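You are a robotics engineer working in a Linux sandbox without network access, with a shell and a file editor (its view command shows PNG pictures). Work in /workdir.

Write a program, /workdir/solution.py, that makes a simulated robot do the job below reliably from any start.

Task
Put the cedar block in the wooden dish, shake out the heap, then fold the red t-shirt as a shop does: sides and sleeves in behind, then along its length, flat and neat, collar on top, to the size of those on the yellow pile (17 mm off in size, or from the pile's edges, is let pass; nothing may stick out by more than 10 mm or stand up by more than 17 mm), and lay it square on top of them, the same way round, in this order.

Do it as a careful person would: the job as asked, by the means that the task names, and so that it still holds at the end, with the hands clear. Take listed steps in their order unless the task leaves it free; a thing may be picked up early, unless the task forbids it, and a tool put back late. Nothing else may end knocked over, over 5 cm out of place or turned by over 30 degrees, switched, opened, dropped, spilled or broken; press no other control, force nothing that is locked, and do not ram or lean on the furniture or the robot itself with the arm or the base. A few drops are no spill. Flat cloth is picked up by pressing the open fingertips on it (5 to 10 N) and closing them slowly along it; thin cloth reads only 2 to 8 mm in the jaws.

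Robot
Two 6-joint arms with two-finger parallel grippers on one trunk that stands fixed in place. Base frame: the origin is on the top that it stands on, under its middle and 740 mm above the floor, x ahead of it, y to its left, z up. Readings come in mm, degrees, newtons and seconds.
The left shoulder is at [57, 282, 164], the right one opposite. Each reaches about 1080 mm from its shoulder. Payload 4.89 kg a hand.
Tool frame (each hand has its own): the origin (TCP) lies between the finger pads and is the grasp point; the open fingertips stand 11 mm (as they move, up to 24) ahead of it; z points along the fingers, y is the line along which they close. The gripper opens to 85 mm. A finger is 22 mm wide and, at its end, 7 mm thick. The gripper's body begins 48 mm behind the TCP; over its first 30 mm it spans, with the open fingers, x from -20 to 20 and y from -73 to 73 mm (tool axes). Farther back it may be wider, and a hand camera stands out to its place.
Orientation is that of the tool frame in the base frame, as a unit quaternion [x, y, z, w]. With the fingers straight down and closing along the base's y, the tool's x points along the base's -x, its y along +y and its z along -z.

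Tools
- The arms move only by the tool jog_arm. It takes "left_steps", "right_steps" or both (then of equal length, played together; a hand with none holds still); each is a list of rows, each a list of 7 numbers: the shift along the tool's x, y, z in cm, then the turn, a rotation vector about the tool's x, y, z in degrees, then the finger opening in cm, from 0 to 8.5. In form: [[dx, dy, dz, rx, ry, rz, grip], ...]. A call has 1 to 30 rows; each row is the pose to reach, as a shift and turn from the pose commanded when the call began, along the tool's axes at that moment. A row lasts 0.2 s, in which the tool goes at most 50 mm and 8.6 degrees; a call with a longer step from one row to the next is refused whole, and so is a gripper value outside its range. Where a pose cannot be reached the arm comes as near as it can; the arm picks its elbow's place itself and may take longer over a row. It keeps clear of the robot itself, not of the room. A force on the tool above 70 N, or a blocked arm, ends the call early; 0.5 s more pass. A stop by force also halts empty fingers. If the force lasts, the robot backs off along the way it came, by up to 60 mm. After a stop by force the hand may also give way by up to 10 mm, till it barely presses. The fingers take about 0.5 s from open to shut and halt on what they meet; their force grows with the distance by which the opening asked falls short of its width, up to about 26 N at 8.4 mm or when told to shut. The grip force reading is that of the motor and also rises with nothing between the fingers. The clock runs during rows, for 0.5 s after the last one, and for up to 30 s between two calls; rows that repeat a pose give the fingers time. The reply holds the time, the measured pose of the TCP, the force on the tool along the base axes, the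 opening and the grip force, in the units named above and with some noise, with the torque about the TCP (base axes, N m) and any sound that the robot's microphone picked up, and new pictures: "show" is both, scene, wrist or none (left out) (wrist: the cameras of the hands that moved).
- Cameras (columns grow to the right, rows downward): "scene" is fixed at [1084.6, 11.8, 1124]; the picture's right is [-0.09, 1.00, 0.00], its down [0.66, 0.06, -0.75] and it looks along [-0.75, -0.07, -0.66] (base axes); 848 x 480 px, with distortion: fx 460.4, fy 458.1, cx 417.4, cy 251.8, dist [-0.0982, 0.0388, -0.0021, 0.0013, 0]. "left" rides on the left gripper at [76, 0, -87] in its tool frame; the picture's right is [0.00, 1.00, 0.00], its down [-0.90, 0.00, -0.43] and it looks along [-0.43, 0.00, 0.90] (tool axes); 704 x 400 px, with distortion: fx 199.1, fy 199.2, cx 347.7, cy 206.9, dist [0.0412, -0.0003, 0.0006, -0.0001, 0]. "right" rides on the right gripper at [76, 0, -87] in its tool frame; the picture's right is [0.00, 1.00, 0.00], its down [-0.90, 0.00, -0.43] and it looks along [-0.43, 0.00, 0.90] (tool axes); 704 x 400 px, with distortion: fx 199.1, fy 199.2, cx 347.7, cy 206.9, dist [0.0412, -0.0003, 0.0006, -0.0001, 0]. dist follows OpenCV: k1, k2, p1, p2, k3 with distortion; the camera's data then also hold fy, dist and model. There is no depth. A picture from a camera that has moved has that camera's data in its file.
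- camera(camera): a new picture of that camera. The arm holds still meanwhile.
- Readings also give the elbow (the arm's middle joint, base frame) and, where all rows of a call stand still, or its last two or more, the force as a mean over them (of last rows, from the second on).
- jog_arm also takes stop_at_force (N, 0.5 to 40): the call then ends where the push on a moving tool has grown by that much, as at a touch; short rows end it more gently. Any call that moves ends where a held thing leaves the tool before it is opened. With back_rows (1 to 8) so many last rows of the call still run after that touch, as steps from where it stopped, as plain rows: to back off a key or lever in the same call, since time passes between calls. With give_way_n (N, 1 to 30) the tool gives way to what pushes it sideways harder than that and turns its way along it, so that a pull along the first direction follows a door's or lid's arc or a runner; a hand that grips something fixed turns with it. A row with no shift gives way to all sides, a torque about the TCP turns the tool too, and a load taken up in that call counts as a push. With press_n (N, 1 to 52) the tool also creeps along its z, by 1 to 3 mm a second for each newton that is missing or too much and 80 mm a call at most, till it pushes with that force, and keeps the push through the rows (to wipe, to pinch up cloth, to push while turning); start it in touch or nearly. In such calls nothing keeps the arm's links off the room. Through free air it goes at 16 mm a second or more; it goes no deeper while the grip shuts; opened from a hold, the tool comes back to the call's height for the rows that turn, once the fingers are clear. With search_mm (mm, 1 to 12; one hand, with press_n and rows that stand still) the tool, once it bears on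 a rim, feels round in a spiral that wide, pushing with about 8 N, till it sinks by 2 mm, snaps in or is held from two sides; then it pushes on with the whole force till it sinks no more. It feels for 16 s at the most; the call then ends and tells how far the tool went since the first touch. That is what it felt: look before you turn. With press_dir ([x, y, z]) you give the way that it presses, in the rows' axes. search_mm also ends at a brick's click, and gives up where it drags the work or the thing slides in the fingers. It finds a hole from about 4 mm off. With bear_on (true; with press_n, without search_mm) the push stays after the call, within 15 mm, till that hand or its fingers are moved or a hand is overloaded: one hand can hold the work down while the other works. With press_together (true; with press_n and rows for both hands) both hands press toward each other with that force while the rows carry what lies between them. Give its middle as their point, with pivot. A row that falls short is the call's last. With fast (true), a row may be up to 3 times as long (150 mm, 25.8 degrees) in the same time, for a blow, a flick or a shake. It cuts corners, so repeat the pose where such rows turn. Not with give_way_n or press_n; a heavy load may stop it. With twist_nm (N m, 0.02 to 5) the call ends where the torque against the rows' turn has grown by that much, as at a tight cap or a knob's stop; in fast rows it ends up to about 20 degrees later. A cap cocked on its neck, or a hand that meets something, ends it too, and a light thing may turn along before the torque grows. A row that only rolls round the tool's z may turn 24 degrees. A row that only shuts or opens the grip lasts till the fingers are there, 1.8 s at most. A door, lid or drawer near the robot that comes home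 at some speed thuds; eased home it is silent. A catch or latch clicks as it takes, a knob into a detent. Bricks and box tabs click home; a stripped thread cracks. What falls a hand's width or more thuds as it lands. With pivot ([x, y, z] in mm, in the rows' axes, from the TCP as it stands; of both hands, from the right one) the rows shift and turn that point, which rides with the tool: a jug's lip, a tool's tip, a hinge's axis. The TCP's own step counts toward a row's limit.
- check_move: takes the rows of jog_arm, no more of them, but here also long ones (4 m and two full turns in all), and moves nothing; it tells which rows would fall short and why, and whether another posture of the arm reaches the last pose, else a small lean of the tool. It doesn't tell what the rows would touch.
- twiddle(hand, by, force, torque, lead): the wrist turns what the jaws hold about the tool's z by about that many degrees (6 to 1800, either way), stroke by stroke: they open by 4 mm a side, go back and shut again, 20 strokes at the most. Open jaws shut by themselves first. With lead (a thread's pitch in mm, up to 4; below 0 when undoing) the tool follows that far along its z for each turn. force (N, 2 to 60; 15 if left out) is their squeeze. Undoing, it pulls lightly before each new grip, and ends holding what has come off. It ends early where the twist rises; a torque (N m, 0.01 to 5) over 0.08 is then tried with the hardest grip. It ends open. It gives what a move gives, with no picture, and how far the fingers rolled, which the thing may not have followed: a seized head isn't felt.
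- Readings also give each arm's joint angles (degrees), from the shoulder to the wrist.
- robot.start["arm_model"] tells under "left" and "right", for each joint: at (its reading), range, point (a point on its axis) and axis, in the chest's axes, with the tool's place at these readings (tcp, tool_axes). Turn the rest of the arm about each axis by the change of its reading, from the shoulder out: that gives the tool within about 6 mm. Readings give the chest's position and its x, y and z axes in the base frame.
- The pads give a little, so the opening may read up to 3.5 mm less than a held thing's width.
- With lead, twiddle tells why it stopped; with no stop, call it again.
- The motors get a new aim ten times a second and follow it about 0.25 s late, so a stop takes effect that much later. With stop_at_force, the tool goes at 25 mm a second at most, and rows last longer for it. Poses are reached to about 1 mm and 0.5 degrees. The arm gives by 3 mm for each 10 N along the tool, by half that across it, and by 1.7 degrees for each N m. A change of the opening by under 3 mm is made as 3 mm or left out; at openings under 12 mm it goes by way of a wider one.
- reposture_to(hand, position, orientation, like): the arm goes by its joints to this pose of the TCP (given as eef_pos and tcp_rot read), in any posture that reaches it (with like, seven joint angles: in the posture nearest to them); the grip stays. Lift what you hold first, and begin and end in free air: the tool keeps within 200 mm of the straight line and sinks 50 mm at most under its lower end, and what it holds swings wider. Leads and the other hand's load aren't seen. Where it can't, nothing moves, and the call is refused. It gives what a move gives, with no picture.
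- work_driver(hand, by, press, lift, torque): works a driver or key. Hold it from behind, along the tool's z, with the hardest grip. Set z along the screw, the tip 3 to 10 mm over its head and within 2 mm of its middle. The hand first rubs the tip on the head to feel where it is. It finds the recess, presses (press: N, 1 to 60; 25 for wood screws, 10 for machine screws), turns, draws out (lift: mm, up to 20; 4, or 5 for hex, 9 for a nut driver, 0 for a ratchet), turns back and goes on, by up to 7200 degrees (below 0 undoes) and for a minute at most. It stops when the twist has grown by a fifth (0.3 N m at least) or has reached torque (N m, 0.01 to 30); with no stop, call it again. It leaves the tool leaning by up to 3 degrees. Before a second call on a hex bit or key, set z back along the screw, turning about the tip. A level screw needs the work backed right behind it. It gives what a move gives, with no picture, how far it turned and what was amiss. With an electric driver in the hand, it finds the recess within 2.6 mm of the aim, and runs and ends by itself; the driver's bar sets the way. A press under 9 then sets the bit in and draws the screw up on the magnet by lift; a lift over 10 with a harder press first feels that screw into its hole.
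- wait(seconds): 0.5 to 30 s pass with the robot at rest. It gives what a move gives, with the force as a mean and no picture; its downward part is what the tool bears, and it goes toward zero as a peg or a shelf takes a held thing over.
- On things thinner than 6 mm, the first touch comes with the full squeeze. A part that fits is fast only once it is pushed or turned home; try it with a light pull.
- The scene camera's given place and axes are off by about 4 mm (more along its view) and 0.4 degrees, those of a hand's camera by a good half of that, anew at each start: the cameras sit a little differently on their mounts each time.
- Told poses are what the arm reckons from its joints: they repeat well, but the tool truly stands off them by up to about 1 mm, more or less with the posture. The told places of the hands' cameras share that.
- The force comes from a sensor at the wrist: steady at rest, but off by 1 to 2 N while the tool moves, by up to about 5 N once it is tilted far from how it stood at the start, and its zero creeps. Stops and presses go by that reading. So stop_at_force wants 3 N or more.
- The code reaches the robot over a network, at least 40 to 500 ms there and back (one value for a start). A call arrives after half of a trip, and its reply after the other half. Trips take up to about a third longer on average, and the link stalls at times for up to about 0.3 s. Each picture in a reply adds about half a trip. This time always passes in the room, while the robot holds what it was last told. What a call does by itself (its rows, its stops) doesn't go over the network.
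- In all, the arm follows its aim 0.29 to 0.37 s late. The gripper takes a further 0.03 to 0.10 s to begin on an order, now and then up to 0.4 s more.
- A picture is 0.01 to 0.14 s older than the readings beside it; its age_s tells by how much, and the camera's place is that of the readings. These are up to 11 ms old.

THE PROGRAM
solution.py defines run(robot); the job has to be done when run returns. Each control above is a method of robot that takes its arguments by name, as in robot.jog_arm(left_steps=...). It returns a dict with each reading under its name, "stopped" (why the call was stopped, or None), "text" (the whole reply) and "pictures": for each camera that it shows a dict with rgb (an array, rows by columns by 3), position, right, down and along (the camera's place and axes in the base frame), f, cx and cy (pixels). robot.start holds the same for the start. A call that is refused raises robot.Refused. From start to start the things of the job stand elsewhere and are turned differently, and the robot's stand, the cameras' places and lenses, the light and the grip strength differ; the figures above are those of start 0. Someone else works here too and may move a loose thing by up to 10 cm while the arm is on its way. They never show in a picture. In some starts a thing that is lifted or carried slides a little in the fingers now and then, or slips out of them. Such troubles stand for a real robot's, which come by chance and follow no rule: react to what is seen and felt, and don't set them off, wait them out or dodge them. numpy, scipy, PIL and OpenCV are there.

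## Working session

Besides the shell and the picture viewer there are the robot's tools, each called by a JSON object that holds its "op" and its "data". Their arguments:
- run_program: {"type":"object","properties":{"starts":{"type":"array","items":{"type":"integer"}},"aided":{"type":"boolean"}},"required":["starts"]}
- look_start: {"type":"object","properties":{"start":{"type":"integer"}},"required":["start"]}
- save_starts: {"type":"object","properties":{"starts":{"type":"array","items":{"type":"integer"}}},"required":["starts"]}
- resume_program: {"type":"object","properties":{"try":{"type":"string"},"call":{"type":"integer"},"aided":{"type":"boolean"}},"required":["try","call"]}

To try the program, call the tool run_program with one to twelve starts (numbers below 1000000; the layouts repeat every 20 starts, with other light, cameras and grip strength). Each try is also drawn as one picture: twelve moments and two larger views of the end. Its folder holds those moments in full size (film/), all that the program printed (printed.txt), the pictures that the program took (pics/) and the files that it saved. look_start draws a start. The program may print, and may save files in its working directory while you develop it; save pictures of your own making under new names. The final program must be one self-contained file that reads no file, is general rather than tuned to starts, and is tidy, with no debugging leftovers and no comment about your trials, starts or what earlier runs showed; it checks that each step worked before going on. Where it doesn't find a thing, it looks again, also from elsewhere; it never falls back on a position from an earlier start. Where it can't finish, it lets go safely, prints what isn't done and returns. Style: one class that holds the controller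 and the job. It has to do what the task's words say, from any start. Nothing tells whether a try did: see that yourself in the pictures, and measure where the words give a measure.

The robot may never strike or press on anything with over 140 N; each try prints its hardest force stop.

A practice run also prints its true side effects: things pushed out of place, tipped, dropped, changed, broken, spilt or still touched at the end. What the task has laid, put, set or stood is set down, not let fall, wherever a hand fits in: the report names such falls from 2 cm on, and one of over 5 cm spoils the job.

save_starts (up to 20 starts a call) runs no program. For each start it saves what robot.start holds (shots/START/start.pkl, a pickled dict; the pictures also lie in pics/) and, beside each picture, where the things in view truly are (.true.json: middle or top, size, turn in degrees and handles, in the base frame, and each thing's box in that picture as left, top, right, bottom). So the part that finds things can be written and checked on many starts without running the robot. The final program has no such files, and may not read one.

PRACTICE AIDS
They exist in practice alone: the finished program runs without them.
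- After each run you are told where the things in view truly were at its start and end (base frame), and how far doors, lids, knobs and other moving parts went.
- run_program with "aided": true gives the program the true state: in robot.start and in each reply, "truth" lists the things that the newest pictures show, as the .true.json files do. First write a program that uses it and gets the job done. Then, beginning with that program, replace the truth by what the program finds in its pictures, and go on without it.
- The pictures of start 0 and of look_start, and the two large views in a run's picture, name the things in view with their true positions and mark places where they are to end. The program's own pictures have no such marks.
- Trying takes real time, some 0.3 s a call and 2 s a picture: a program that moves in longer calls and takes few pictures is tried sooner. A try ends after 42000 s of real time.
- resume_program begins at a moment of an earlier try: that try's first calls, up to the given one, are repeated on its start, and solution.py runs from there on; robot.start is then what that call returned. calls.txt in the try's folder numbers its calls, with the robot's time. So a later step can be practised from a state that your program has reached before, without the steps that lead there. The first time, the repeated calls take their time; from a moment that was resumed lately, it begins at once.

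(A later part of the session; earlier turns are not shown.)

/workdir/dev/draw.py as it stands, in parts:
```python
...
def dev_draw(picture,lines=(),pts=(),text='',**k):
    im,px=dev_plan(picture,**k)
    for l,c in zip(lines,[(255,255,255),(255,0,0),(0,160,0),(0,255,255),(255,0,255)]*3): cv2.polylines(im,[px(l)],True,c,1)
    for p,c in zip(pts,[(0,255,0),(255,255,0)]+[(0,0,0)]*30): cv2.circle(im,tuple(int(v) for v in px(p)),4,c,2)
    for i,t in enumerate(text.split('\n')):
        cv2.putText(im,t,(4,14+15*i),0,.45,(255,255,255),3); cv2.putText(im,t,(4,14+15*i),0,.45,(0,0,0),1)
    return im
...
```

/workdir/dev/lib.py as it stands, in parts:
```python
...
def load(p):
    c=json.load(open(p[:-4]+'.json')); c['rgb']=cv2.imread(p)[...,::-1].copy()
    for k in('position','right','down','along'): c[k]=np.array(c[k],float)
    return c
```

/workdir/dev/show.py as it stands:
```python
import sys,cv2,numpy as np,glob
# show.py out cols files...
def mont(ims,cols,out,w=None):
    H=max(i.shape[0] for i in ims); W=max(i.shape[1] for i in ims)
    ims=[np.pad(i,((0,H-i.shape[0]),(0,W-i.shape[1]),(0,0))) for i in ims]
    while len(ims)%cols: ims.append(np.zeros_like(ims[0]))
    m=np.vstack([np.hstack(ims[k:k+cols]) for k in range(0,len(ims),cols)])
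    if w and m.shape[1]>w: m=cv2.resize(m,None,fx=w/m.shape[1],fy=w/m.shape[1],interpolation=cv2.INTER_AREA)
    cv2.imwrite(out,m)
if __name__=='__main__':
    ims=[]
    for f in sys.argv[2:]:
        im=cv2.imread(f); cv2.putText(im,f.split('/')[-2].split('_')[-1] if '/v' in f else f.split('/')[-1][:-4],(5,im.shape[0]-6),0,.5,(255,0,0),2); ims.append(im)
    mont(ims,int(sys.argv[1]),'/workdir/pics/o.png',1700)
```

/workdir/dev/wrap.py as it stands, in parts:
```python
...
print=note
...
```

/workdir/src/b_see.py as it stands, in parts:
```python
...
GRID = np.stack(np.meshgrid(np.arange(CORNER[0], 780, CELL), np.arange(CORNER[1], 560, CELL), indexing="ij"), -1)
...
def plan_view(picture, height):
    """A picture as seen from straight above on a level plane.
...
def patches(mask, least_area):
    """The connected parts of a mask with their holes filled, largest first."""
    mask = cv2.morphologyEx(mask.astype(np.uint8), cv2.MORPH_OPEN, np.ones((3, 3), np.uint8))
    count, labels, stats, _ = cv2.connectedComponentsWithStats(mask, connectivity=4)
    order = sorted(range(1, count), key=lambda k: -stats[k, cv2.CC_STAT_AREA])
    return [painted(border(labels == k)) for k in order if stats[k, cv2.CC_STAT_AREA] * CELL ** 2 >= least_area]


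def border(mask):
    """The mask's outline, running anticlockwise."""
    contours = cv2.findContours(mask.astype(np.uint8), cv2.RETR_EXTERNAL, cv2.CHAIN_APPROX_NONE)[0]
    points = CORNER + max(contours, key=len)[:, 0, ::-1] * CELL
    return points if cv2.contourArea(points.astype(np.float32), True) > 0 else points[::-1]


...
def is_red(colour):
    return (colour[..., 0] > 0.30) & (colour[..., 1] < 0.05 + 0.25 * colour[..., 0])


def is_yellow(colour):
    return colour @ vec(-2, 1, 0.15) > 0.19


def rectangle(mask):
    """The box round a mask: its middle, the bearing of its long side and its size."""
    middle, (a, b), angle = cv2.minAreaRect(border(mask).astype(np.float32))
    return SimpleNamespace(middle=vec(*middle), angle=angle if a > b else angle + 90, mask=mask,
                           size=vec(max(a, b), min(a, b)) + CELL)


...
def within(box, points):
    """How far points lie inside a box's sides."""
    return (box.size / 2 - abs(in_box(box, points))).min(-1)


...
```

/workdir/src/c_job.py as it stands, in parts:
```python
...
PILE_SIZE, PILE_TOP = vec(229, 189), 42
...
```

```bash
cd /workdir; cat src/a_head.py; cat src/b_see.py
```

```text
"""Put the block in the dish, shake out the red t-shirt, fold it and lay it on the yellow pile.

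Lengths are in mm and angles in degrees, in the base frame. A hand's pose is seven numbers:
the place of the fingertips (x, y) and the height of their lowest corner, the yaw of the tool (the
fingers close at right angles to it), the lean of the wrist (along x and y) and the finger opening.
"""
from contextlib import suppress
from types import SimpleNamespace

import cv2
import numpy as np
from scipy import ndimage
from scipy.spatial.transform import Rotation

HANDS = ("left", "right")


def vec(*numbers):
    return np.array(numbers, float)


def heading(angle):
    angle = np.radians(angle)
    return np.stack([np.cos(angle), np.sin(angle)], -1)


def bearing(direction):
    return np.degrees(np.arctan2(direction[..., 1], direction[..., 0]))


def wrap(angle):
    return (angle + 180) % 360 - 180


def length(vector):
    return np.linalg.norm(vector, axis=-1)


def unit(vector):
    return vector / np.maximum(length(vector), 1e-9)[..., None]


def leftward(direction):
    return np.stack([-direction[..., 1], direction[..., 0]], -1)


def pose(place, height, yaw, opening=0.0, lean=(0.0, 0.0)):
    return vec(place[0], place[1], height, yaw, lean[0], lean[1], opening)


def changed(old, rise=0.0, shift=(0.0, 0.0), opening=None):
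    return pose(old[:2] + shift, old[2] + rise, old[3], old[6] if opening is None else opening, old[4:6])


def along(corners, step):
    """Points spread evenly along a chain of corners."""
    points = []
    for a, b in zip(corners, corners[1:]):
        count = max(1, round(length(b - a) / step))
        points += [a + (b - a) * (k + 0.5) / count for k in range(count)]
    return np.array(points)


# ---------------------------------------------------------------------------- the arms

SHOULDER = vec(60, -420, 164)
JOINT_RANGE = np.array([[-170, 170], [-95, 112], [2, 158], [-66, 273], [15, 165], [-175, 175]])
# Each link is a row of balls between two points of the arm:
# the points, the stretch between them that it covers, the radii at its ends, the count.
LINKS = {"foot": ((0, 1), (0, 1), (72, 72), 2), "shoulder": ((1, 2), (0, 1.07), (82, 93), 3),
         "upper arm": ((2, 3), (0.2, 0.53), (54, 64), 3), "elbow cap": ((2, 3), (0.69, 0.89), (74, 107), 3),
         "elbow": ((4, 3), (0, 0.6), (70, 70), 2), "forearm": ((4, 5), (0.15, 0.9), (52, 56), 7),
         "wrist": ((5, 6), (0, 0.8), (62, 75), 3), "knuckle": ((6, 7), (0.45, 0.96), (40, 51), 2),
         "hand": ((7, 8), (0.2, 1.3), (42, 38), 6), "camera": ((9, 9), (0, 0), (25, 25), 1),
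         "fingers": ((10, 11), (0, 1), (22, 22), 2)}
BALL_MIX = np.array([np.eye(12)[a] * (1 - f) + np.eye(12)[b] * f
                     for (a, b), stretch, _, count in LINKS.values() for f in np.linspace(*stretch, count)])
BALL_RADIUS = np.concatenate([np.linspace(*radii, count) for _, _, radii, count in LINKS.values()])
BALL_LINK = np.repeat(np.arange(len(LINKS)), [link[3] for link in LINKS.values()])
LEANS = np.array([(x, y) for x in range(-56, 57, 8) for y in range(-56, 57, 8) if np.hypot(x, y) <= 57], float)
ARM_GAP, HOVER = 10, 22
HALF_WAY_DOWN = vec(0, 0, HOVER / 2, 0, 0, 0, 0)


def fingertips(axes, opening):
    """From the TCP to the middle of the fingertips, at the height of their lowest corner."""
    reach = 24 - 57 * (1 - np.sqrt(1 - ((opening / 2 - 5) / 57) ** 2))
    drop = 9 * abs(axes[..., 2:, 0]) + (opening / 2 + 5) * abs(axes[..., 2:, 1])
    return axes[..., 2] * reach - drop * vec(0, 0, 1)


def tilting(lean):
    lean = np.radians(lean)
    return Rotation.from_rotvec(np.stack([-lean[..., 1], lean[..., 0], 0 * lean[..., 0]], -1)).as_matrix()


def tool_frames(poses):
    """TCP places and tool axes (as columns) of a list of poses."""
    upright = np.zeros((len(poses), 3, 3))
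    upright[:, :2, 0] = -heading(poses[:, 3])
    upright[:, :2, 1] = heading(poses[:, 3] + 90)
    upright[:, 2, 2] = -1
    axes = tilting(poses[:, 4:6]) @ upright
    return poses[:, :3] - fingertips(axes, poses[:, 6:]), axes


def arm_shape(hand, poses):
    """Balls that cover the arm in its elbow-up posture, and the room left to its joints' ends."""
    def dot(a, b):
        return (a * b).sum(1)

    tcp, axes = tool_frames(poses)
    side = -1 if hand == "left" else 1
    mirror, up = vec(1, side, 1), vec(0, 0, 1)
    tool_x, tool_z = axes[..., 0] * mirror, axes[..., 2] * mirror
    wrist = tcp * mirror - 242 * tool_z
    radius = np.maximum(length((wrist - SHOULDER)[:, :2]), 1)
    pan = np.radians(bearing(wrist - SHOULDER)) - np.arcsin(np.minimum(134 / radius, 1))
    out = np.stack([np.cos(pan), np.sin(pan), 0 * pan], 1)
    inward = np.cross(up, out)
    knuckle = unit(np.cross(tool_z, inward))
    reach, rise = dot(wrist - 100 * knuckle - SHOULDER, out), (wrist - 100 * knuckle - SHOULDER)[:, 2]
    cosine = (reach ** 2 + rise ** 2 - 425 ** 2 - 392 ** 2) / (2 * 425 * 392)
    bend = np.arccos(np.clip(cosine, -1, 1))
    lift = np.arctan2(reach, rise) - np.arctan2(392 * np.sin(bend), 425 + 392 * np.cos(bend))
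    joints = np.degrees(np.stack([
        pan, lift, bend, lift + bend + np.arctan2(knuckle[:, 2], dot(knuckle, out)),
        np.arccos(np.clip(dot(tool_z, inward), -1, 1)),
        np.arctan2(dot(np.cross(tool_x, knuckle), tool_z), -dot(tool_x, knuckle))], 1))
    joints[:, 5] += 360 * np.round((joints[:, 0] - side * poses[:, 3] - joints[:, 5]) / 360)
    room = 5 * np.minimum(joints - JOINT_RANGE[:, 0], JOINT_RANGE[:, 1] - joints).min(1)
    room = np.minimum.reduce([room, radius - 160, (0.96 - cosine) * 300])
    shoulder = SHOULDER + 0 * out
    elbow = shoulder + 425 * (np.sin(lift)[:, None] * out + np.cos(lift)[:, None] * up)
    chain = [shoulder - 100 * up, shoulder, shoulder + 138 * inward, elbow + 138 * inward, elbow,
             shoulder + reach[:, None] * out + rise[:, None] * up, wrist - 100 * knuckle, wrist]
    on_tool = [(0, 0, -70), (76, 0, -87), (0, 42, -45), (0, -42, -45)]
    points = [p * mirror for p in chain] + [tcp + axes @ vec(*p) for p in on_tool]
    return (BALL_MIX @ np.stack(points, 1)).astype(np.float32), room


def ball_gap(balls, others, mine=slice(None), theirs=slice(None)):
    a, b = balls[..., mine, :], others[..., theirs, :]
    squares = (a * a).sum(-1)[..., None] + (b * b).sum(-1)[..., None, :] - 2 * a @ np.swapaxes(b, -1, -2)
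    gaps = np.sqrt(np.maximum(squares, 0)) - (BALL_RADIUS[mine][:, None] + BALL_RADIUS[theirs]).astype(np.float32)
    return gaps.min((-1, -2))


def arm_room(hand, poses, table_edge):
    """The arm's balls and their least distance from its own body, the mast, the top and the room.

    The bench stands between a wall on the left and a pillar on the right.
    """
    balls, room = arm_shape(hand, poses)
    x, y, z = np.moveaxis(balls, -1, 0)
    behind = min(table_edge - 625, 0)
    wall = np.hypot(np.maximum(x - behind + 65, 0), np.maximum(477 - y, 0))
    pillar = np.hypot(np.maximum(x - behind - 70, 0), np.maximum(y + 532, 0))
    mast = np.minimum(np.hypot(x - 25 + 0.236 * z, y) - 28, length(balls - vec(0, 0, 50)) - 60)
    moving = BALL_LINK >= 2
    gaps = [(np.minimum.reduce([wall, pillar, mast]) - BALL_RADIUS)[:, moving].min(1),
            (z - BALL_RADIUS)[:, moving & (BALL_LINK <= 7)].min(1) - 35,
            ball_gap(balls, balls, BALL_LINK >= 7, BALL_LINK <= 3), room]
    return balls, np.minimum.reduce(gaps)


def best_leans(hand, path, fixed, others, table_edge):
    """Lean the wrist along a path of poses, as little as keeps the arm clear of everything."""
    options = np.repeat(path[:, None], len(LEANS), 1)
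    astray = length(LEANS - path[:, None, 4:6])
    options[..., 4:6] = LEANS
    balls, room = arm_room(hand, options.reshape(-1, 7), table_edge)
    balls = balls.reshape(len(path), len(LEANS), -1, 3)
    room = np.minimum(room.reshape(len(path), -1), ball_gap(balls, others[:, None]) - ARM_GAP)
    cost = astray ** 2 / 10 + np.maximum(16 - room, 0) ** 2 * 4
    cost[fixed] = 1e4 * astray[fixed] ** 2
    change = length(LEANS[:, None] - LEANS)
    change = change ** 2 * np.where(change < 12, 0.3, 30)
    total, came_from = cost[0], []
    for row in cost[1:]:
        came_from.append((total + change).argmin(1))
        total = row + (total + change).min(1)
    picks = [total.argmin()]
    for previous in came_from[::-1]:
        picks.append(previous[picks[-1]])
    leaned = path.copy()
    leaned[~fixed, 4:6] = ndimage.gaussian_filter1d(LEANS[picks[::-1]], 0.7, axis=0, mode="nearest")[~fixed]
    return leaned


def pair_room(paths, table_edge):
    """The least clearance of the two arms, pose by pose."""
    (left, left_room), (right, right_room) = (arm_room(hand, paths[hand], table_edge) for hand in HANDS)
    return np.minimum.reduce([left_room, right_room, ball_gap(left, right) - ARM_GAP])


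def line_of(pair):
    """Bearing from the right hand's place to the left hand's; 90 is the natural one."""
    return wrap(bearing(pair[..., 0, :2] - pair[..., 1, :2]) - 90) + 90


def stance_options(places, height, yaws, pitches, opening):
    """For each place, the poses with any of its yaws and any lean about the fingers' line."""
    options = np.zeros((len(places), yaws.shape[1], len(pitches), 7))
    options[..., :2] = places[:, None, None]
    options[..., 2] = height
    options[..., 3] = yaws[..., None]
    options[..., 4:6] = heading(yaws)[:, :, None] * pitches[:, None]
    options[..., 6] = opening
    return options.reshape(len(places), -1, 7)


def cramp(room):
    return np.maximum(22 - room, 0) ** 2 / 8 + 1000 * (room < 4)


def best_stances(pairs, height, table_edge, twists=(0,), pitches=(0, 20, -20), opening=32, lean=(0, 0)):
    """For pairs of places: both hands' poses, closing across the line between them, and their cost."""
    options, balls, costs = [], [], []
    for index, hand in enumerate(HANDS):
        yaws = line_of(pairs)[:, None] + vec(*twists) - 180 * (hand == "left")
        options.append(stance_options(pairs[:, index], height, yaws, vec(*pitches), opening))
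        options[-1][..., 4:6] += lean
        shape, room = arm_room(hand, options[-1].reshape(-1, 7) + HALF_WAY_DOWN, table_edge)
        balls.append(shape.reshape(len(pairs), -1, len(BALL_RADIUS), 3))
        liking = (np.minimum(abs(vec(*twists)), 30)[:, None] / 10 + vec(*pitches) ** 2 / 40).ravel()
        costs.append(cramp(room).reshape(len(pairs), -1) + liking)
    total = costs[0][:, :, None] + costs[1][:, None] + cramp(ball_gap(balls[0][:, :, None], balls[1][:, None]) - ARM_GAP)
    rows = np.arange(len(pairs))
    left, right = np.unravel_index(total.reshape(len(pairs), -1).argmin(1), total.shape[1:])
    return np.stack([options[0][rows, left], options[1][rows, right]], 1), total[rows, left, right]


def spread(corners, counts):
    """Poses between corners, so many for each leg, with the first corner in front."""
    legs = [np.linspace(a, b, count + 1)[1:] for a, b, count in zip(corners, corners[1:], counts)]
    return np.vstack([corners[:1]] + legs)


def rows_needed(path, step, turn):
    tcp, axes = tool_frames(path)
    turns = Rotation.from_matrix(np.swapaxes(axes[:-1], 1, 2) @ axes[1:]).magnitude()
    need = np.maximum.reduce([length(np.diff(tcp, axis=0)) / step, np.degrees(turns) / turn,
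                              abs(np.diff(path[:, 3])) / turn])
    return np.maximum(np.ceil(need - 1e-6), 1).astype(int)

# ---------------------------------------------------------------------------- the pictures

CELL = 2.0
CORNER = vec(-200, -780)
GRID = np.stack(np.meshgrid(np.arange(CORNER[0], 780, CELL), np.arange(CORNER[1], 560, CELL), indexing="ij"), -1)


def project(picture, places, height):
    """A picture's log colours at a grid of places on a level plane, and how far down in it they lie."""
    rays = np.dstack([places, np.full(places.shape[:2], float(height))]) - picture["position"]
    depth = np.maximum(rays @ picture["along"], 1e-3)
    x, y = rays @ picture["right"] / depth, rays @ picture["down"] / depth
    k1, k2, p1, p2, k3 = picture["dist"]
    r2 = np.minimum(x * x + y * y, 6)
    gain = 1 + k1 * r2 + k2 * r2 ** 2 + k3 * r2 ** 3
    column = picture["cx"] + picture["f"] * (x * gain + 2 * p1 * x * y + p2 * (r2 + 2 * x * x))
    row = picture["cy"] + picture["fy"] * (y * gain + p1 * (r2 + 2 * y * y) + 2 * p2 * x * y)
    rgb = np.asarray(picture["rgb"])
    seen = (r2 < 6) & (column > 2) & (column < rgb.shape[1] - 3) & (row > 3) & (row < 0.75 * rgb.shape[0])
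    column, row = (np.where(seen, a, -9).astype(np.float32) for a in (column, row))
    return np.log(cv2.remap(rgb, column, row, cv2.INTER_LINEAR).astype(np.float32) + 6), row / rgb.shape[0]


def plan_view(picture, height):
    """A picture as seen from straight above on a level plane.

    Gives redness, yellowness and brightness, each relative to the bare top, and where it saw.
    """
    logs, row = project(picture, GRID, height)
    colour = np.dstack([logs[..., 0] - logs[..., 1], logs[..., 1] - logs[..., 2], logs.mean(-1)])
    wood = colour[(row > 0) & (GRID[..., 0] < 650) & (abs(GRID[..., 1] + 100) < 550)]
    wood = wood[wood[:, 2] > np.percentile(wood[:, 2], 90) - 0.45]
    colour -= np.median(wood, 0)
    fingers = (row > 0.54) & (colour[..., 2] < -1.0) & (colour[..., 0] < 0.1)
    return colour, (row > 0) & ~fingers


def cells(points):
    return (np.asarray(points, float) - CORNER) / CELL


def sample(field, points):
    return ndimage.map_coordinates(field.astype(np.float32, copy=False), np.moveaxis(cells(points), -1, 0),
                                   order=1, mode="nearest")


def painted(outline):
    image = np.zeros(GRID.shape[:2], np.uint8)
    cv2.fillPoly(image, [np.round(cells(outline)[:, ::-1] * 8).astype(np.int32)], 1, shift=3)
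    return image > 0


def depth_in(mask):
    """Distance from the mask's border: positive inside, negative outside."""
    inside, outside = (cv2.distanceTransform(m.astype(np.uint8), cv2.DIST_L2, 5) for m in (mask, ~mask))
    return np.where(mask, inside - 0.5, 0.5 - np.minimum(outside, 999)) * CELL


def patches(mask, least_area):
    """The connected parts of a mask with their holes filled, largest first."""
    mask = cv2.morphologyEx(mask.astype(np.uint8), cv2.MORPH_OPEN, np.ones((3, 3), np.uint8))
    count, labels, stats, _ = cv2.connectedComponentsWithStats(mask, connectivity=4)
    order = sorted(range(1, count), key=lambda k: -stats[k, cv2.CC_STAT_AREA])
    return [painted(border(labels == k)) for k in order if stats[k, cv2.CC_STAT_AREA] * CELL ** 2 >= least_area]


def border(mask):
    """The mask's outline, running anticlockwise."""
    contours = cv2.findContours(mask.astype(np.uint8), cv2.RETR_EXTERNAL, cv2.CHAIN_APPROX_NONE)[0]
    points = CORNER + max(contours, key=len)[:, 0, ::-1] * CELL
    return points if cv2.contourArea(points.astype(np.float32), True) > 0 else points[::-1]


def tips(mask):
    """The places where the mask's outline turns outward sharply."""
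    outline = ndimage.gaussian_filter1d(border(mask), 2, axis=0, mode="wrap")
    turn = wrap(bearing(np.roll(outline, -13, 0) - outline) - bearing(outline - np.roll(outline, 13, 0)))
    return outline[(turn > 30) & (turn == ndimage.maximum_filter1d(turn, 25, mode="wrap"))]


def inside(depth, place, margin):
    """The point nearest to a place that lies so far inside the mask."""
    points = GRID[depth >= min(margin, depth.max())]
    return points[length(points - place).argmin()]


def is_red(colour):
    return (colour[..., 0] > 0.30) & (colour[..., 1] < 0.05 + 0.25 * colour[..., 0])


def is_yellow(colour):
    return colour @ vec(-2, 1, 0.15) > 0.19


def rectangle(mask):
    """The box round a mask: its middle, the bearing of its long side and its size."""
    middle, (a, b), angle = cv2.minAreaRect(border(mask).astype(np.float32))
    return SimpleNamespace(middle=vec(*middle), angle=angle if a > b else angle + 90, mask=mask,
                           size=vec(max(a, b), min(a, b)) + CELL)


def frame(middle, angle):
    return SimpleNamespace(middle=middle, angle=angle)


def in_box(box, points):
    """Points as seen from a box or frame: along its length and to its left."""
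    return (points - box.middle) @ heading(vec(box.angle, box.angle + 90)).T


def from_box(box, points):
    return box.middle + np.asarray(points, float) @ heading(vec(box.angle, box.angle + 90))


def within(box, points):
    """How far points lie inside a box's sides."""
    return (box.size / 2 - abs(in_box(box, points))).min(-1)


def best_box(mask, seen, size, slack):
    """The well-filled box of about the given size that lies wholly in view, if there is one."""
    boxes = [rectangle(patch) for patch in patches(mask & seen, 0.4 * size.prod())]
    boxes = [box for box in boxes if (abs(box.size - size) < slack).all() and in_view(box.mask, seen)
             and box.mask.sum() * CELL ** 2 > 0.75 * box.size.prod()]
    return min(boxes, key=lambda box: length(box.size - size), default=None)


def in_view(mask, seen):
    return (ndimage.binary_dilation(mask, iterations=3) & ~mask & ~seen).sum() < 40


def front_edge(first, second):
    """The top ends where two views from different places no longer agree on its plane."""
    band = (GRID[0, :, 1] > -400) & (GRID[0, :, 1] < -20)
    grains, both = [], True
    for picture in (first, second):
        colour, seen = plan_view(picture, 0)
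        grain = ndimage.gaussian_filter(colour[..., 2], (1, 3)) - ndimage.gaussian_filter(colour[..., 2], (4, 12))
        grains.append(grain[:, band])
        both = both & ndimage.binary_erosion(seen, iterations=6)[:, band]
    a, b = (g * both - (g * both).mean(1, keepdims=True) for g in grains)
    agreement = 2 * (a * b).sum(1) / ((a * a + b * b).sum(1) + 1e-9)
    usable = (GRID[:, 0, 0] > 330) & (both.mean(1) > 0.4)
    return GRID[np.argmax(np.cumsum((agreement - 0.6) * usable)), 0, 0]


def relief(pictures, box, floor):
    """Heights over the inner part of a box: those at which the cloth's grain agrees in all pictures."""
    places = from_box(box, np.stack(np.meshgrid(*(np.arange(-half, half, 1.5) for half in box.size / 2)), -1))
    heights, agreement = floor + np.arange(0, 70, 2), []
    for height in heights:
        images = np.array([project(picture, places, height)[0].mean(-1) for picture in pictures])
        grains = ndimage.gaussian_filter(images, (0, 0.7, 0.7)) - ndimage.gaussian_filter(images, (0, 3, 3))
        grains /= np.sqrt(ndimage.gaussian_filter(grains ** 2, (0, 3, 3))) + 1e-3
        agreement.append(ndimage.gaussian_filter(grains.mean(0) ** 2, 6))
    return ndimage.median_filter(heights[np.argmax(agreement, 0)], 7)[within(box, places) > 22]


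# ---------------------------------------------------------------------------- the shirt's pattern

# Half of the flat shirt, as (up from the hem, out from the middle).
HEM, ARMPIT, CUFF_LOW, CUFF_TIP, SHOULDER_SEAM = vec(0, 148), vec(256, 148), vec(248, 184), vec(318, 241), vec(390, 136)
NECKLINE = np.array([(405, 94), (416, 64), (434, 51), (425, 0)], float)
MOTIF = vec(290, 0)
FLIP = vec(1, -1)


def both_halves(points):
    return np.vstack([points, points[::-1] * FLIP])


SHIRT = both_halves(np.vstack([HEM, ARMPIT, CUFF_LOW, CUFF_TIP, SHOULDER_SEAM, NECKLINE]))
TRUNK = both_halves(np.vstack([HEM, ARMPIT, SHOULDER_SEAM, NECKLINE]))
TOP_EDGE = both_halves(along(np.vstack([SHOULDER_SEAM, NECKLINE]), 10))
HEM_EDGE = both_halves(along(np.vstack([vec(0, 0), HEM, vec(235, 148)]), 10))
TRUNK_EDGE = np.vstack([TOP_EDGE, HEM_EDGE])
# Where it is held by its top or its hem, as the left and the right hand lay it down.
BY_TOP, BY_HEM = np.array([(384, -118), (384, 118)], float), np.array([(14, 134), (14, -134)], float)
# The line of the first fold, and the outline that it leaves.
BY_SIDE = np.array([(384, 89), (16, 89)], float)
ONE_SIDE_IN = np.vstack([vec(0, 89), vec(405, 89), SHIRT[7:]])
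# Cloth that was hung by one point, as (out from that point, across).
ROPE = np.array([(0, 40), (200, 120), (440, 60), (440, -60), (200, -120), (0, -40)], float)


def warp_terms(points):
    u, v = (points[..., 0] - 215) / 200, points[..., 1] / 200
    return np.stack([u, v, u * v, u * u, v * v], -1)


def placed(fit, points):
    """Where points of the pattern lie, for a fit (x, y, heading in radians, ten terms of warp)."""
    points = np.asarray(points, float)
    local = points - vec(215, 0) + warp_terms(points) @ fit[3:].reshape(2, 5).T
    up = heading(np.degrees(fit[2]))
    return fit[:2] + local[..., :1] * up + local[..., 1:] * leftward(up)


def fit_edge(depth, edge, fit, give=1.0):
    """Slide, turn and slightly warp a part of the pattern's outline onto the border of a mask."""
    terms, fit = warp_terms(edge), fit.copy()
    for reach, stiffness in ((30, 120), (20, 40), (20, 20), (12, 8), (12, 4), (8, 2.4), (8, 1.6), (6, 1.2), (6, 1.2)):
        points = placed(fit, edge)
        miss = sample(depth, points)
        normal = np.stack([sample(depth, points + d) - sample(depth, points - d) for d in 3 * np.eye(2)], -1) / 6
        up = heading(np.degrees(fit[2]))
        jacobian = np.column_stack([normal, (normal * leftward(points - fit[:2])).sum(1) / 200,
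                                    terms * (normal @ up)[:, None], terms * (normal @ leftward(up))[:, None]])
        weight = 1 / (1 + (miss / reach) ** 2)
        hold = np.r_[np.full(3, 0.01), np.full(10, stiffness / give)]
        step = np.linalg.solve(jacobian.T @ (jacobian * weight[:, None]) + np.diag(hold),
                               -jacobian.T @ (weight * miss) - hold * np.r_[0, 0, 0, fit[3:]])
        step[2] /= 200
        fit += step
    return fit


def match(depth, points, slack=8):
    return np.exp(-(sample(depth, points) / slack) ** 2).mean(-1)


def rigid(place, angle):
    return np.r_[place, np.radians(angle), np.zeros(10)]


def seeds(depth, outline, edge, anchor, count=5):
    """Unwarped fits that put one point of the pattern on the outline and best match an edge."""
    angles = np.arange(0, 360, 6)
    up = heading(angles)[:, None]
    points = np.vstack([edge[::2], vec(215, 0)]) - anchor
    points = outline[:, None, None] + points[:, :1] * up + points[:, 1:] * leftward(up)
    score = match(depth, points[:, :, :-1], 14) * (sample(depth, points[:, :, -1]) > -40)
    score *= score == ndimage.maximum_filter(score, 7, mode="wrap")
    best = zip(*np.unravel_index(np.argsort(-score, None)[:count], score.shape))
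    return [rigid(points[i, k, -1], angles[k]) for i, k in best]


def read_shirt(colour, mask):
    """Fit the pattern to the cloth, and tell how well its top and its hem match and which face is up."""
    depth, outline = depth_in(mask), border(mask)[::5]
    starts = [fit for edge, anchor in ((HEM_EDGE, vec(0, 0)), (TRUNK_EDGE, vec(0, 0)), (TRUNK_EDGE, NECKLINE[-1]))
              for fit in seeds(depth, outline, edge, anchor)]
    motif = (colour[..., 1] - colour[..., 0] > 0.1) & (depth > 6)
    readings = []
    for start in starts:
        fit = fit_edge(depth, TRUNK_EDGE, start)
        whole = painted(placed(fit, along(np.vstack([SHIRT, SHIRT[0]]), 25)))
        shirt = SimpleNamespace(mask=mask, depth=depth, fit=fit, face_up=motif.sum() * CELL ** 2 > 500,
                                top=match(depth, placed(fit, TOP_EDGE)), hem=match(depth, placed(fit, HEM_EDGE)),
                                overlap=(whole & mask).sum() / (whole | mask).sum(), warp=length(fit[3:]))
        shirt.flat = shirt.top > 0.72 and shirt.hem > 0.88 and shirt.overlap > 0.88 and shirt.warp < 26
        astray = length(GRID[motif].mean(0) - placed(fit, MOTIF)) if shirt.face_up else 0
        shirt.score = shirt.top / 2 + shirt.hem + shirt.overlap - shirt.warp / 200 - min(max(astray - 30, 0) / 150, 0.5)
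        readings.append(shirt)
    return max(readings, key=lambda shirt: shirt.score)


def span(work, axis, at):
    """The two ends of the folded cloth along one axis of its frame, at a place on the other."""
    points = in_box(work, work.outline)
    apart = abs(points[:, 1 - axis] - at)
    crossing = points[apart < apart.min() + 3, axis]
    return vec(crossing.min() - 1, crossing.max() + 1)


def read_folds(cloth, angle):
    """Measure cloth that is being folded, in a frame along its first fold, and tell its stage.

    The angle is a rough bearing of that fold, from the hem toward the collar.
    """
    work = frame(cloth.middle, angle)
    work.outline = border(cloth.mask)
    for _ in range(4):
        ahead = in_box(work, work.outline)[:, 0]
        stations = np.linspace(ahead.min() + 35, ahead.max() - 35, 24)
        right, left = np.array([span(work, 1, station) for station in stations]).T
        widths = left - right
        straight = left if widths.max() > 230 else (left + right) / 2
        work.angle += np.degrees(np.arctan2(np.median(straight[12:] - straight[:12]), stations[12] - stations[0]))
    work.size = vec(np.ptp(ahead) + CELL, np.median(widths))
    work.middle = from_box(work, ((ahead.min() + ahead.max()) / 2, np.median(left) - work.size[1] / 2))
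    narrow = 150 < widths.min() and 167 < widths[10:].min() and widths.max() < 209
    if np.ptp(left) > 20:
        work.stage = None
    elif 206 < work.size[0] < 252:
        work.stage = "packet" if narrow and cloth.face_up else None
    elif 410 < work.size[0] < 458 and not cloth.face_up:
        sleeve_out = 212 < widths[:11].min() and widths[:11].max() < 265 and 295 < widths.max() < 355
        work.stage = "strip" if narrow else "one side in" if sleeve_out else None
    else:
        work.stage = None
    return work
```

```bash
cd /workdir; cat dev/exp/all.py; cat dev/build.py; cat dev/fin.sh; cat dev/lg.py; cat dev/z.py; cat dev/ed.py; ls dev dev/exp; ls | tail -50; nproc; free -g
```

```text
class Stop(Exception): pass
DEV.rounds=0; LIMIT=SimpleNamespace(rounds=1,sim=520)
def _round(J):
    DEV.rounds+=1
    if DEV.rounds>LIMIT.rounds: raise Stop('restart')
def _time(J):
    if J.reply['time_s']>LIMIT.sim: raise Stop('time')
hook('fold_and_stack',before=_round); hook('see_shirt',before=_time)
def experiment(J): J.run()
import sys,glob
parts=[open(f).read() for f in sorted(glob.glob('/workdir/src/[a-y]_*.py'))]
if sys.argv[1]=='final': parts.append(open('/workdir/src/z_run.py').read())
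else:
    parts+=['\n'+open('/workdir/dev/'+f).read() for f in('draw.py','wrap.py','exp/'+sys.argv[1]+'.py')]
    if len(sys.argv)>2: parts.append('def experiment(J):\n'+''.join('    '+l+'\n' for l in sys.argv[2].split('\n')))
open('/workdir/solution.py','w').write(''.join(parts)); compile(''.join(parts),'s','exec')
cd /workdir; n=${1:-$(ls runs | tail -1 | cut -c1-3)}; python3 dev/wk.py "$n*" | sed 's/ \[\[.*\],\[\(.*\)\]\]$/ cuff \1/'; grep -H 'setback\|relief' runs/${n}_*/log.txt | sed "s/runs.//;s/{'lies.*'top_z': \([0-9]*\).*/z\1/" | cut -c1-150
f=""; for d in runs/${n}_*; do echo $d $(grep -o '== [a-z_]*' $d/log.txt | cut -c4-7 | tr '\n' ' '); f="$f $(ls $d/v*.jpg | tail -1)"; done; python3 dev/show.py 4 $f
import sys,re
# compact log: lg.py run start[:from[:to]]...
for a in sys.argv[2:]:
    k,lo,hi=(a.split(':')+['0','9999'][a.count(':'):])[:3]; print('==',k); last=None; n=0
    for l in open(f'/workdir/runs/{sys.argv[1]}_start{k}/log.txt'):
        m=re.match(r'\s*(\d+)\s+(\d+)\s+(\d+) (.*)',l)
        if not m:
            if re.match(r'\w*(Error|Refused)|robot',l): print(l.strip()[:160])
            continue
        t=m[4]
        if not int(lo)<=int(m[1])<=int(hi): continue
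        if t.startswith(('find_','edge','== move_block','hung','release','Traceback','== recover')): continue
        if t.startswith('cloth'): t=re.sub(r"\{'lies_open': ([\d.]+).*",r'\1',t).replace(' whole','')
        if t.startswith('work'): t=re.sub(r"\{'lies_open': [\d.]+, 'top_z': (\d+).*",r'z\1',t); t=re.sub(r"[{}']|middle|angle|size|:",'',t)
        t=re.sub(r' F\[-?\d+, -?\d+, (-?\d+)\]',r' F\1',t); t=re.sub(r'[lr]\[(520, 570|480, -520), 280[^\]]*\] o=8[\d.]+ F-?\d+','',t).replace(', ',',').replace(',0,0]',']')
        if t[:40]==last: continue
        last=t[:40]; n+=1
        if n<70: print((m[1]+' ' if t.startswith(('cloth','work','setb','  TEXT')) else '   ')+t[:230],end='\n' if not t.startswith(('==','cloth','pinched')) else '')
    print()
# z.py cols run:pic:x:y:half[:height] ...
exec(open('/workdir/dev/lib.py').read())
ims=[]
for a in sys.argv[2:]:
    r,p,x,y,h,*z=a.split(':'); x,y,h=map(float,(x,y,h)); f=glob.glob(f'/workdir/runs/{r[:3]}_start{r[4:]}/pics/{p}*.png')[0]
    ims.append(dev_draw(load(f),text=a,height=float(z[0]) if z else 3,box=(x-h,x+h,y-h,y+h),s=2*h*int(sys.argv[1])/1600))
mont(ims,int(sys.argv[1]),'/workdir/pics/o.png')
class Ed:
    def __init__(s,p): s.p='/workdir/'+p; s.s=open(s.p).read()
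    def __call__(s,a,b):
        assert s.s.count(a)==1,(s.s.count(a),a)
        s.s=s.s.replace(a,b); open(s.p,'w').write(s.s)
    def func(s,name,new,indent='    '):
        import re
        i=s.s.index('\n'+indent+'def '+name+'(')+1
        m=re.search(r'\n\n+(?='+indent+r'[^ \n]|[^ \n])',s.s[i:]); j=i+m.start()+1 if m else len(s.s)
        s.s=s.s[:i]+new.strip('\n')+'\n'+s.s[j:] if new.strip() else s.s[:i]+s.s[j:].lstrip('\n'); open(s.p,'w').write(s.s)
A,B,C=Ed('src/a_head.py'),Ed('src/b_see.py'),Ed('src/c_job.py')
dev:
alldry.sh
base.py
build.py
calib.py
cam.py
draw.py
dry.py
e1.py
ed.py
exp
feas.py
feas2.py
feas3.py
fin.sh
fit.py
hmap.py
kin.py
l.sh
last.sh
lay.py
lg.py
lib.py
show.py
src_015
src_036
vis.py
wk.py
wrap.py
z.py

dev/exp:
all.py
block.py
calib.py
d1.py
d3.py
dbg.py
foldlib.py
lab.py
t1.py
unfold.py
dev
log.txt
pics
runs
shots
solution.py
src
start0
2
               total        used        free      shared  buff/cache   available
Mem:               3           0           3           0           0           3
Swap:              0           0           0
```

```bash
cd /workdir; cat dev/lib.py; cat dev/wrap.py; cat dev/draw.py; python3 dev/lg.py 038 117 130 | cut -c1-400
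```

```text
import sys,time,json,pickle,glob,os; sys.path.insert(0,'/workdir/dev')
for _f in sorted(glob.glob('/workdir/src/[a-c]_*.py')): exec(compile(open(_f).read(),_f,'exec'))
exec(open('/workdir/dev/draw.py').read())
from show import mont
def load(p):
    c=json.load(open(p[:-4]+'.json')); c['rgb']=cv2.imread(p)[...,::-1].copy()
    for k in('position','right','down','along'): c[k]=np.array(c[k],float)
    return c
import time, builtins, traceback, functools
_log=open('log.txt','w'); _t0=time.time(); DEV=SimpleNamespace(pic=None,n=0,truth={},calls=0,job=None,depth=0,quiet=False)
def note(*a): builtins.print('%3d %5.0f %5.0f'%(DEV.calls,DEV.job.reply['time_s'] if DEV.job else 0,time.time()-_t0),*a,file=_log,flush=True)
print=note
def _r(x,n=0):
    if isinstance(x,dict): return {k:_r(v,n) for k,v in x.items()}
    if isinstance(x,(list,tuple)): return [_r(v,n) for v in x]
    if isinstance(x,np.ndarray): return (np.round(x).astype(int) if n==0 else np.round(x,n)).tolist()
    if isinstance(x,(float,np.floating)): return round(float(x),1)
    if isinstance(x,SimpleNamespace): return _r({k:v for k,v in vars(x).items() if k in('middle','angle','size','floor')})
    return x
class Spy:
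    def __init__(s,r): s.r=r; s.start=r.start; s.Refused=r.Refused
    def __getattr__(s,n):
        def f(**k):
            r=getattr(s.r,n)(**k); DEV.calls+=1
            for l in r['text'].split('\n'):
                if not l.startswith(('time_s','left_','right_','chest','left joints','right joints','picture','stops so','taken','hardest')) and l.strip() and 'as much as was asked' not in l: note('  TEXT',l[:250])
            if r.get('truth'): DEV.truth.update({t['name']+('2' if t['name'].startswith('folded') and t['centre'][2]<20 else ''):t for t in(r['truth']['things'] if isinstance(r['truth'],dict) else r['truth'])})
            if n=='camera': DEV.pic=r['pictures'][k['camera']]
            return r
        return f
def dev_truth():
    t=DEV.truth.get('red t-shirt')
    return t and {k:_r(np.array(t[k])) if k!='lies_open' else t[k] for k in('lies_open','top_z','own_corners','neck') if k in t}
def dev_save(name,im):
    if not DEV.quiet: cv2.imwrite('v%03d_%s.jpg'%(DEV.calls,name),im)
def dev_state(J): return ' '.join('%s%s o=%.1f F%s'%(h[0],_r(J.at[h][:6]),J.opening(h),_r(np.array(J.reply[h+'_ft_force']))) for h in HANDS)
def hook(name,before=None,after=None):
    f=getattr(ShirtFolder,name)
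    @functools.wraps(f)
    def g(J,*a,**k):
        if before: before(J,*a,**k)
        r=f(J,*a,**k)
        if after: after(J,r,*a,**k)
        return r
    setattr(ShirtFolder,name,g)
def mkbox(c,a,size):
    b=SimpleNamespace(middle=vec(*c[:2]),angle=a,size=size); b.mask=within(b,GRID)>0; return b
def scene(J,name): dev_save(name,cv2.resize(np.asarray(J.robot.camera(camera='scene')['pictures']['scene']['rgb'])[200:440,280:640,::-1],None,fx=1.5,fy=1.5,interpolation=cv2.INTER_CUBIC)); note(name,dev_truth())
def _cloth(J,r,p,height=3):
    DEV.cloth=r; DEV.level=height
    if r is not None:
        DEV.cpic=p
        if height==3: note('cloth',dev_shirt(r),'whole' if r.whole else 'CUT',dev_truth())
def _draw(J,pts=(),name='look'):
    c=DEV.cloth
    if not DEV.quiet and DEV.level==3: dev_save(name,dev_draw(DEV.cpic,[border(c.mask),dev_out(c.fit)],pts,'%d %s %s\n%s'%(DEV.calls,name,DEV.truth.get('red t-shirt',{}).get('lies_open',''),dev_shirt(c)),box=(J.edge-640,J.edge+30,-520,280),s=2.4))
def _work(J,w):
    st=np.linspace(-w.size[0]/2+35,w.size[0]/2-35,8); sp=np.array([span(w,1,u) for u in st]); g=frame(J.pile.middle,J.pile.angle+180); near=length(w.middle-J.pile.middle)<60; q=in_box(g,w.outline)
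    ex='' if not near else 'ONPILE %s off %s turn %.1f'%(_r((np.array([q.max(0),-q.min(0)])-PILE_SIZE/2).T.ravel()),_r(in_box(g,w.middle)),wrap(w.angle-g.angle))
    note('work',w.stage,'UP' if DEV.cloth.face_up else 'dn',_r(w),'R',_r(sp[:,0]),'L',_r(sp[:,1]),ex,dev_truth())
    if not DEV.quiet:
        b=J.pile if near else w; R=from_box(b,np.array([(1,1),(1,-1),(-1,-1),(-1,1)])*(PILE_SIZE if near else w.size)/2); h=270 if w.size[0]>300 else 170; m=w.middle
        dev_save('work',dev_draw(DEV.cpic,[R[:1],R],(),'%d %s %s z%s\n%s'%(DEV.calls,w.stage,_r(w.size),DEV.truth.get('red t-shirt',{}).get('top_z',''),ex[7:]),height=DEV.level,box=(m[0]-h,m[0]+h,m[1]-h,m[1]+h),s=h/165))
DEV.level=0; DEV.step=''
hook('find_cloth',after=_cloth); hook('see_work',after=_work)
for _n in('find_pile','find_dish','find_block'): hook(_n,after=lambda J,r,p,n=_n:note(n,_r(r)))
hook('relay',before=lambda J,*s:setattr(DEV,'step','relay'))
hook('pinch',before=lambda J,*a,**k:DEV.step=='relay' and note('== relay'))
for _n in('draw_out','open_up','move_block','first_side','second_side','collar_down','stack','tow'): hook(_n,before=lambda J,*a,n=_n,**k:(setattr(DEV,'step',n),note('==',DEV.step)))
hook('pinch',before=lambda J,st,*a,**k:_draw(J,[st[h][:2] for h in HANDS if h in st],DEV.step),after=lambda J,r,*a,**k:note('pinched',dev_state(J)))
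hook('hang',after=lambda J,r,*a,**k:note('hung',_r(J.hold()),dev_state(J)))
hook('plan_lay',after=lambda J,r,*a,**k:note('lay at',_r(r[0])))
hook('release',before=lambda J,*a,**k:note('release',dev_state(J)))
hook('survey',after=lambda J,r:note('edge',J.edge))
hook('play',before=lambda J,p,room,**k:room<0 and note('  room',_r(room),{h:[_r(q[0]),_r(q[-1])] for h,q in p.items()}))
_relief=relief
def relief(*a):
    h=_relief(*a); note('relief',_r(np.percentile(h,[5,50,90,98,100])),dev_truth()); return h
hook('carry',before=lambda J,st,*a,**k:DEV.step=='stack' and note('route',_r(J.hold()),_r(np.array(st)[:,:4])))
def run(robot):
    J=DEV.job=ShirtFolder(Spy(robot))
    try: experiment(J); builtins.print('ok',round(J.reply['time_s']),round(time.time()-_t0))
    except Exception as e:
        note(traceback.format_exc()); builtins.print('FAIL',repr(e)[:150],round(J.reply['time_s']),round(time.time()-_t0))
def _tight(J,p,room,**k):
    if room<-3 and len(p)==2:
        r=pair_room(p,J.edge); i=r.argmin()
        for j in range(max(i-2,0),min(i+3,len(r))): note('   tight',j,len(r),_r(p['left'][j,:6]),_r(p['right'][j,:6]),_r(r[j]),[_r(arm_room(h,p[h][[j]],J.edge)[1]) for h in HANDS])
hook('play',before=_tight)
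def dev_plan(picture,height=3,box=(-100,720,-560,420),s=2.):
    G=np.stack(np.meshgrid(np.arange(box[0],box[1],s),np.arange(box[2],box[3],s),indexing='ij'),-1)
    rays=np.dstack([G,np.full(G.shape[:2],float(height))])-picture['position']; d=np.maximum(rays@picture['along'],1e-3)
    x,y=rays@picture['right']/d,rays@picture['down']/d; k1,k2,p1,p2,k3=picture['dist']; r2=np.minimum(x*x+y*y,6); g=1+k1*r2+k2*r2**2
    c=picture['cx']+picture['f']*(x*g+2*p1*x*y+p2*(r2+2*x*x)); r=picture['cy']+picture['fy']*(y*g+p1*(r2+2*y*y)+2*p2*x*y)
    im=np.ascontiguousarray(cv2.remap(np.asarray(picture['rgb']),c.astype(np.float32),r.astype(np.float32),cv2.INTER_CUBIC)[...,::-1])
    px=lambda p:np.round((np.asarray(p,float)[...,:2]-[box[0],box[2]])[...,::-1]/s).astype(np.int32)
    return im,px
def dev_draw(picture,lines=(),pts=(),text='',**k):
    im,px=dev_plan(picture,**k)
    for l,c in zip(lines,[(255,255,255),(255,0,0),(0,160,0),(0,255,255),(255,0,255)]*3): cv2.polylines(im,[px(l)],True,c,1)
    for p,c in zip(pts,[(0,255,0),(255,255,0)]+[(0,0,0)]*30): cv2.circle(im,tuple(int(v) for v in px(p)),4,c,2)
    for i,t in enumerate(text.split('\n')):
        cv2.putText(im,t,(4,14+15*i),0,.45,(255,255,255),3); cv2.putText(im,t,(4,14+15*i),0,.45,(0,0,0),1)
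    return im
def dev_shirt(sh): return 'top%.2f hem%.2f ov%.2f w%.0f %s'%(sh.top,sh.hem,sh.overlap,sh.warp,'UP' if sh.face_up else 'dn')
def dev_out(fit,P=None):
    P=SHIRT if P is None else P
    return placed(fit,along(np.vstack([P,P[0]]),8))
== 117
24 cloth top0.00 hem0.32 ov0.25 w32 dn CUT 0.2126 cloth top0.00 hem0.34 ov0.25 w29 dn 0.21   == draw_out   pinched  r[198,18,0,0] o=5.4 F15   lay at [142,8,90]
35 cloth top0.29 hem0.34 ov0.52 w33 dn 0.42   == open_up   pinched l[160,8,0,9] o=5.1 F5 r[610,78,0,189] o=4.8 F5   lay at [247,-155,102]
46 cloth top0.90 hem0.38 ov0.77 w31 UP 0.68   == relay   pinched l[486,-116,0,-191,12,-2] o=4.4 F4 r[314,34,0,-41] o=5.4 F9   lay at [153,-62,90]
56 cloth top0.71 hem0.99 ov0.93 w14 UP 0.9   == relay   pinched l[508,90,0,-90] o=4.8 F6 r[506,-196,0,90] o=4.1 F9   lay at [189,-50,90]
65 cloth top0.78 hem0.92 ov0.96 w15 dn 0.95   == relay   pinched l[520,60,0,-90] o=4.1 F7 r[522,-188,0,90] o=5.1 F6   lay at [153,-50,90]
74 cloth top0.60 hem0.93 ov0.93 w23 UP 0.88   == relay   pinched l[478,98,0,-87] o=5.1 F5 r[492,-180,0,93] o=5.1 F8   lay at [189,-50,90]
83 cloth top0.92 hem0.96 ov0.97 w15 dn 0.96   == relay   pinched l[508,84,0,-87] o=5.4 F5 r[522,-164,0,93] o=5.1 F5   lay at [153,-50,90]
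92 cloth top0.66 hem0.97 ov0.92 w22 UP 0.85   == open_up   pinched l[240,136,0,-8] o=4.4 F8 r[500,98,0,172] o=4.1 F4   lay at [188,-283,126]
103 cloth top0.89 hem0.97 ov0.96 w19 dn 0.95   == relay   pinched l[126,-86,0,21] o=4.1 F4 r[368,6,0,201] o=6.1 F8   lay at [153,-50,90]
113 cloth top0.91 hem0.98 ov0.93 w18 UP 0.94   == first_side   pinched l[138,25,0,-21] o=5.1 F6 r[514,21,0,179] o=4.8 F5   lay at [270,-97,108]
123 work one side in dn  [358,-58], 108.5, [446,240] R [-116,-117,-119,-120,-122,-195,-188,-91] L [118,121,120,120,121,119,122,116]  z30
   == second_side   pinched l[494,104,0,-71] o=3.7 F5 r[511,-219,0,109] o=4.1 F5129 work strip dn  [325,-72], 109.0, [441,171] R [-81,-84,-86,-86,-87,-84,-86,-88] L [82,86,86,85,86,86,87,84]  z30
   == collar_down   pinched l[338,122,-1,-161,-2,5] o=5.1 F12 r[195,69,-1,19,-13,1] o=4.1 F6137 work packet UP  [371,-209], 110.6, [226,176] R [-83,-85,-87,-88,-88,-87,-87,-85] L [87,87,87,87,88,89,91,91]  z40
   == stack   pinched l[276,-150,0,19,-11,-4] o=6.8 F13 r[404,-105,0,199,11,4] o=4.8 F15   route [340,-127,0,199,136] [[335,-82,45,193],[328,-18,85,183],[290,324,105,133],[360,378,105,108],[388,361,105,84],[404,309,95,69],[463,283,80,70],[487,275,63,70],[501,271,53,70]]
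147 work packet UP  [404,300], -18.1, [220,177] R [-89,-89,-89,-90,-89,-89,-88,-84] L [89,89,89,89,88,89,88,88] ONPILE [-11,2,-2,-7] off [-8,2] turn -2.0 z79
152 work packet UP  [403,300], -18.2, [221,178] R [-88,-88,-90,-90,-89,-89,-87,-84] L [88,89,89,90,88,88,88,88] ONPILE [-12,4,-2,-7] off [-8,1] turn -2.1 z79
153 setback: the shirt does not lie square on the pile

== 130
26 cloth top0.53 hem0.00 ov0.27 w17 UP CUT 0.228 cloth top0.58 hem0.00 ov0.31 w16 dn 0.2   == draw_out   pinched  r[84,104,0,0,12,0] o=8.1 F9   lay at [352,-248,180]
37 cloth top0.34 hem0.37 ov0.49 w46 dn 0.33   == open_up   pinched l[318,62,0,-82] o=3.9 F7 r[362,-260,0,98] o=3.6 F21   lay at [83,9,90]
47 cloth top0.00 hem0.91 ov0.68 w26 dn 0.59   == relay   pinched l[332,60,0,-99] o=5.3 F5 r[292,-202,0,81] o=4.8 F6   lay at [83,-27,84]
57 cloth top0.93 hem0.94 ov0.93 w9 dn 0.9   == relay   pinched l[452,56,0,-97] o=4.8 F3 r[424,-184,0,83] o=3.9 F6   lay at [83,20,96]
66 cloth top0.69 hem0.89 ov0.91 w13 UP CUT 0.8968 cloth top0.89 hem0.99 ov0.93 w11 UP 0.89   == first_side   pinched l[55,109,0,26] o=4.5 F4 r[421,144,0,186] o=4.8 F6   lay at [177,-97,108]
78 work one side in dn  [275,-64], 107.3, [438,241] R [-110,-113,-117,-119,-121,-186,-195,-98] L [120,121,120,121,122,119,120,122]  z28
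   == second_side   pinched l[405,98,0,-73] o=3.9 F5 r[419,-228,0,107] o=2.5 F684 work strip dn  [239,-81], 111.0, [442,175] R [-83,-87,-88,-89,-89,-87,-88,-87] L [87,88,87,89,89,86,88,88]  z29
   == collar_down      tight 7 11 [243,119,-1,-159,9,9] [98,75,-1,21,-2,5] 1.4 [[61],[1]]
      tight 8 11 [245,115,-1,-159,9,9] [99,71,-1,21,-2,5] -1.0 [[64],[-1]]
      tight 9 11 [247,111,-1,-159,9,9] [101,66,-1,21,-2,5] -3.7 [[67],[-4]]
      tight 10 11 [247,111,-1,-159,9,9] [101,66,-1,21,-2,5] -3.7 [[67],[-4]]
     room -3.7 {'left': [[242,124,12,-159,9,9,32],[247,111,-1,-159,9,9,0]],'right': [[96,79,12,21,-2,5,32],[101,66,-1,21,-2,5,0]]}
   pinched l[247,111,-1,-159,9,9] o=3.1 F13 r[101,66,-1,21,-2,5] o=3.6 F1092 work packet UP  [287,-212], 111.4, [229,187] R [-88,-88,-91,-93,-94,-93,-94,-97] L [88,90,92,92,94,95,95,96]  z43
   == stack   pinched l[191,-153,0,18] o=5.9 F17 r[320,-111,0,198,23,7] o=7.3 F19   route [255,-132,0,198,136] [[258,-87,45,193],[261,-22,85,187],[277,278,105,157],[290,350,105,132],[300,367,105,117],[323,341,95,106],[350,343,80,107],[374,353,63,107],[387,358,53,107]]
102 work packet UP  [300,316], 21.7, [225,193] R [-97,-99,-99,-97,-96,-94,-94,-92] L [98,99,98,97,96,94,93,94] ONPILE [-6,0,2,6] off [-4,-3] turn -1.5 z76
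107 work packet UP  [299,316], 21.9, [226,194] R [-97,-99,-99,-98,-96,-95,-94,-92] L [99,100,98,97,96,95,95,95] ONPILE [-6,1,3,6] off [-5,-3] turn -1.3 z71
108 setback: the shirt does not lie square on the pile
```

```bash
cd /workdir; cat > /tmp/t.py <<'E'
exec(open('/workdir/dev/lib.py').read())
import re
ims=[]
for k in (117,130,116,102,108,111,112,118):
    d=f'/workdir/runs/038_start{k}'
    L=open(d+'/log.txt').read().split('\n')
    n=[int(l.split()[0]) for l in L if 'ONPILE' in l][-1]
    fs=sorted(glob.glob(d+'/pics/*_left.png'))
    # picture taken from height 330 (last one)
    fs=[f for f in fs if load(f)['position'][2]>380]
    p=load(fs[-1])
    colour,seen=plan_view(p,PILE_TOP)
    c2,s2=plan_view(p,PILE_TOP+10)
    m=patches(ndimage.binary_closing(is_red(c2)&s2,iterations=2),9000)[0]
    box=rectangle(m); beside=-within(box,GRID)
    y=is_yellow(colour)&seen&(beside>13)&(beside<120)
    sh=patches(y,400)
    print(k,fs[-1],[s.sum()*4 for s in sh],[beside[s].max().round() for s in sh])
    x0,y0=box.middle
    ims.append(dev_draw(p,[border(s) for s in sh],text=str(k),height=PILE_TOP,box=(x0-250,x0+250,y0-250,y0+250),s=1.25))
mont(ims,4,'/workdir/pics/o.png')
E
python3 /tmp/t.py
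```

```text
117 /workdir/runs/038_start117/pics/193_left.png [np.int64(776), np.int64(748)] [np.float64(112.0), np.float64(119.0)]
130 /workdir/runs/038_start130/pics/138_left.png [np.int64(1928), np.int64(1420)] [np.float64(120.0), np.float64(120.0)]
116 /workdir/runs/038_start116/pics/124_left.png [np.int64(3600)] [np.float64(37.0)]
102 /workdir/runs/038_start102/pics/135_left.png [] []
108 /workdir/runs/038_start108/pics/137_left.png [np.int64(1076)] [np.float64(120.0)]
111 /workdir/runs/038_start111/pics/208_left.png [] []
112 /workdir/runs/038_start112/pics/127_left.png [] []
118 /workdir/runs/038_start118/pics/204_left.png [np.int64(620)] [np.float64(120.0)]
```

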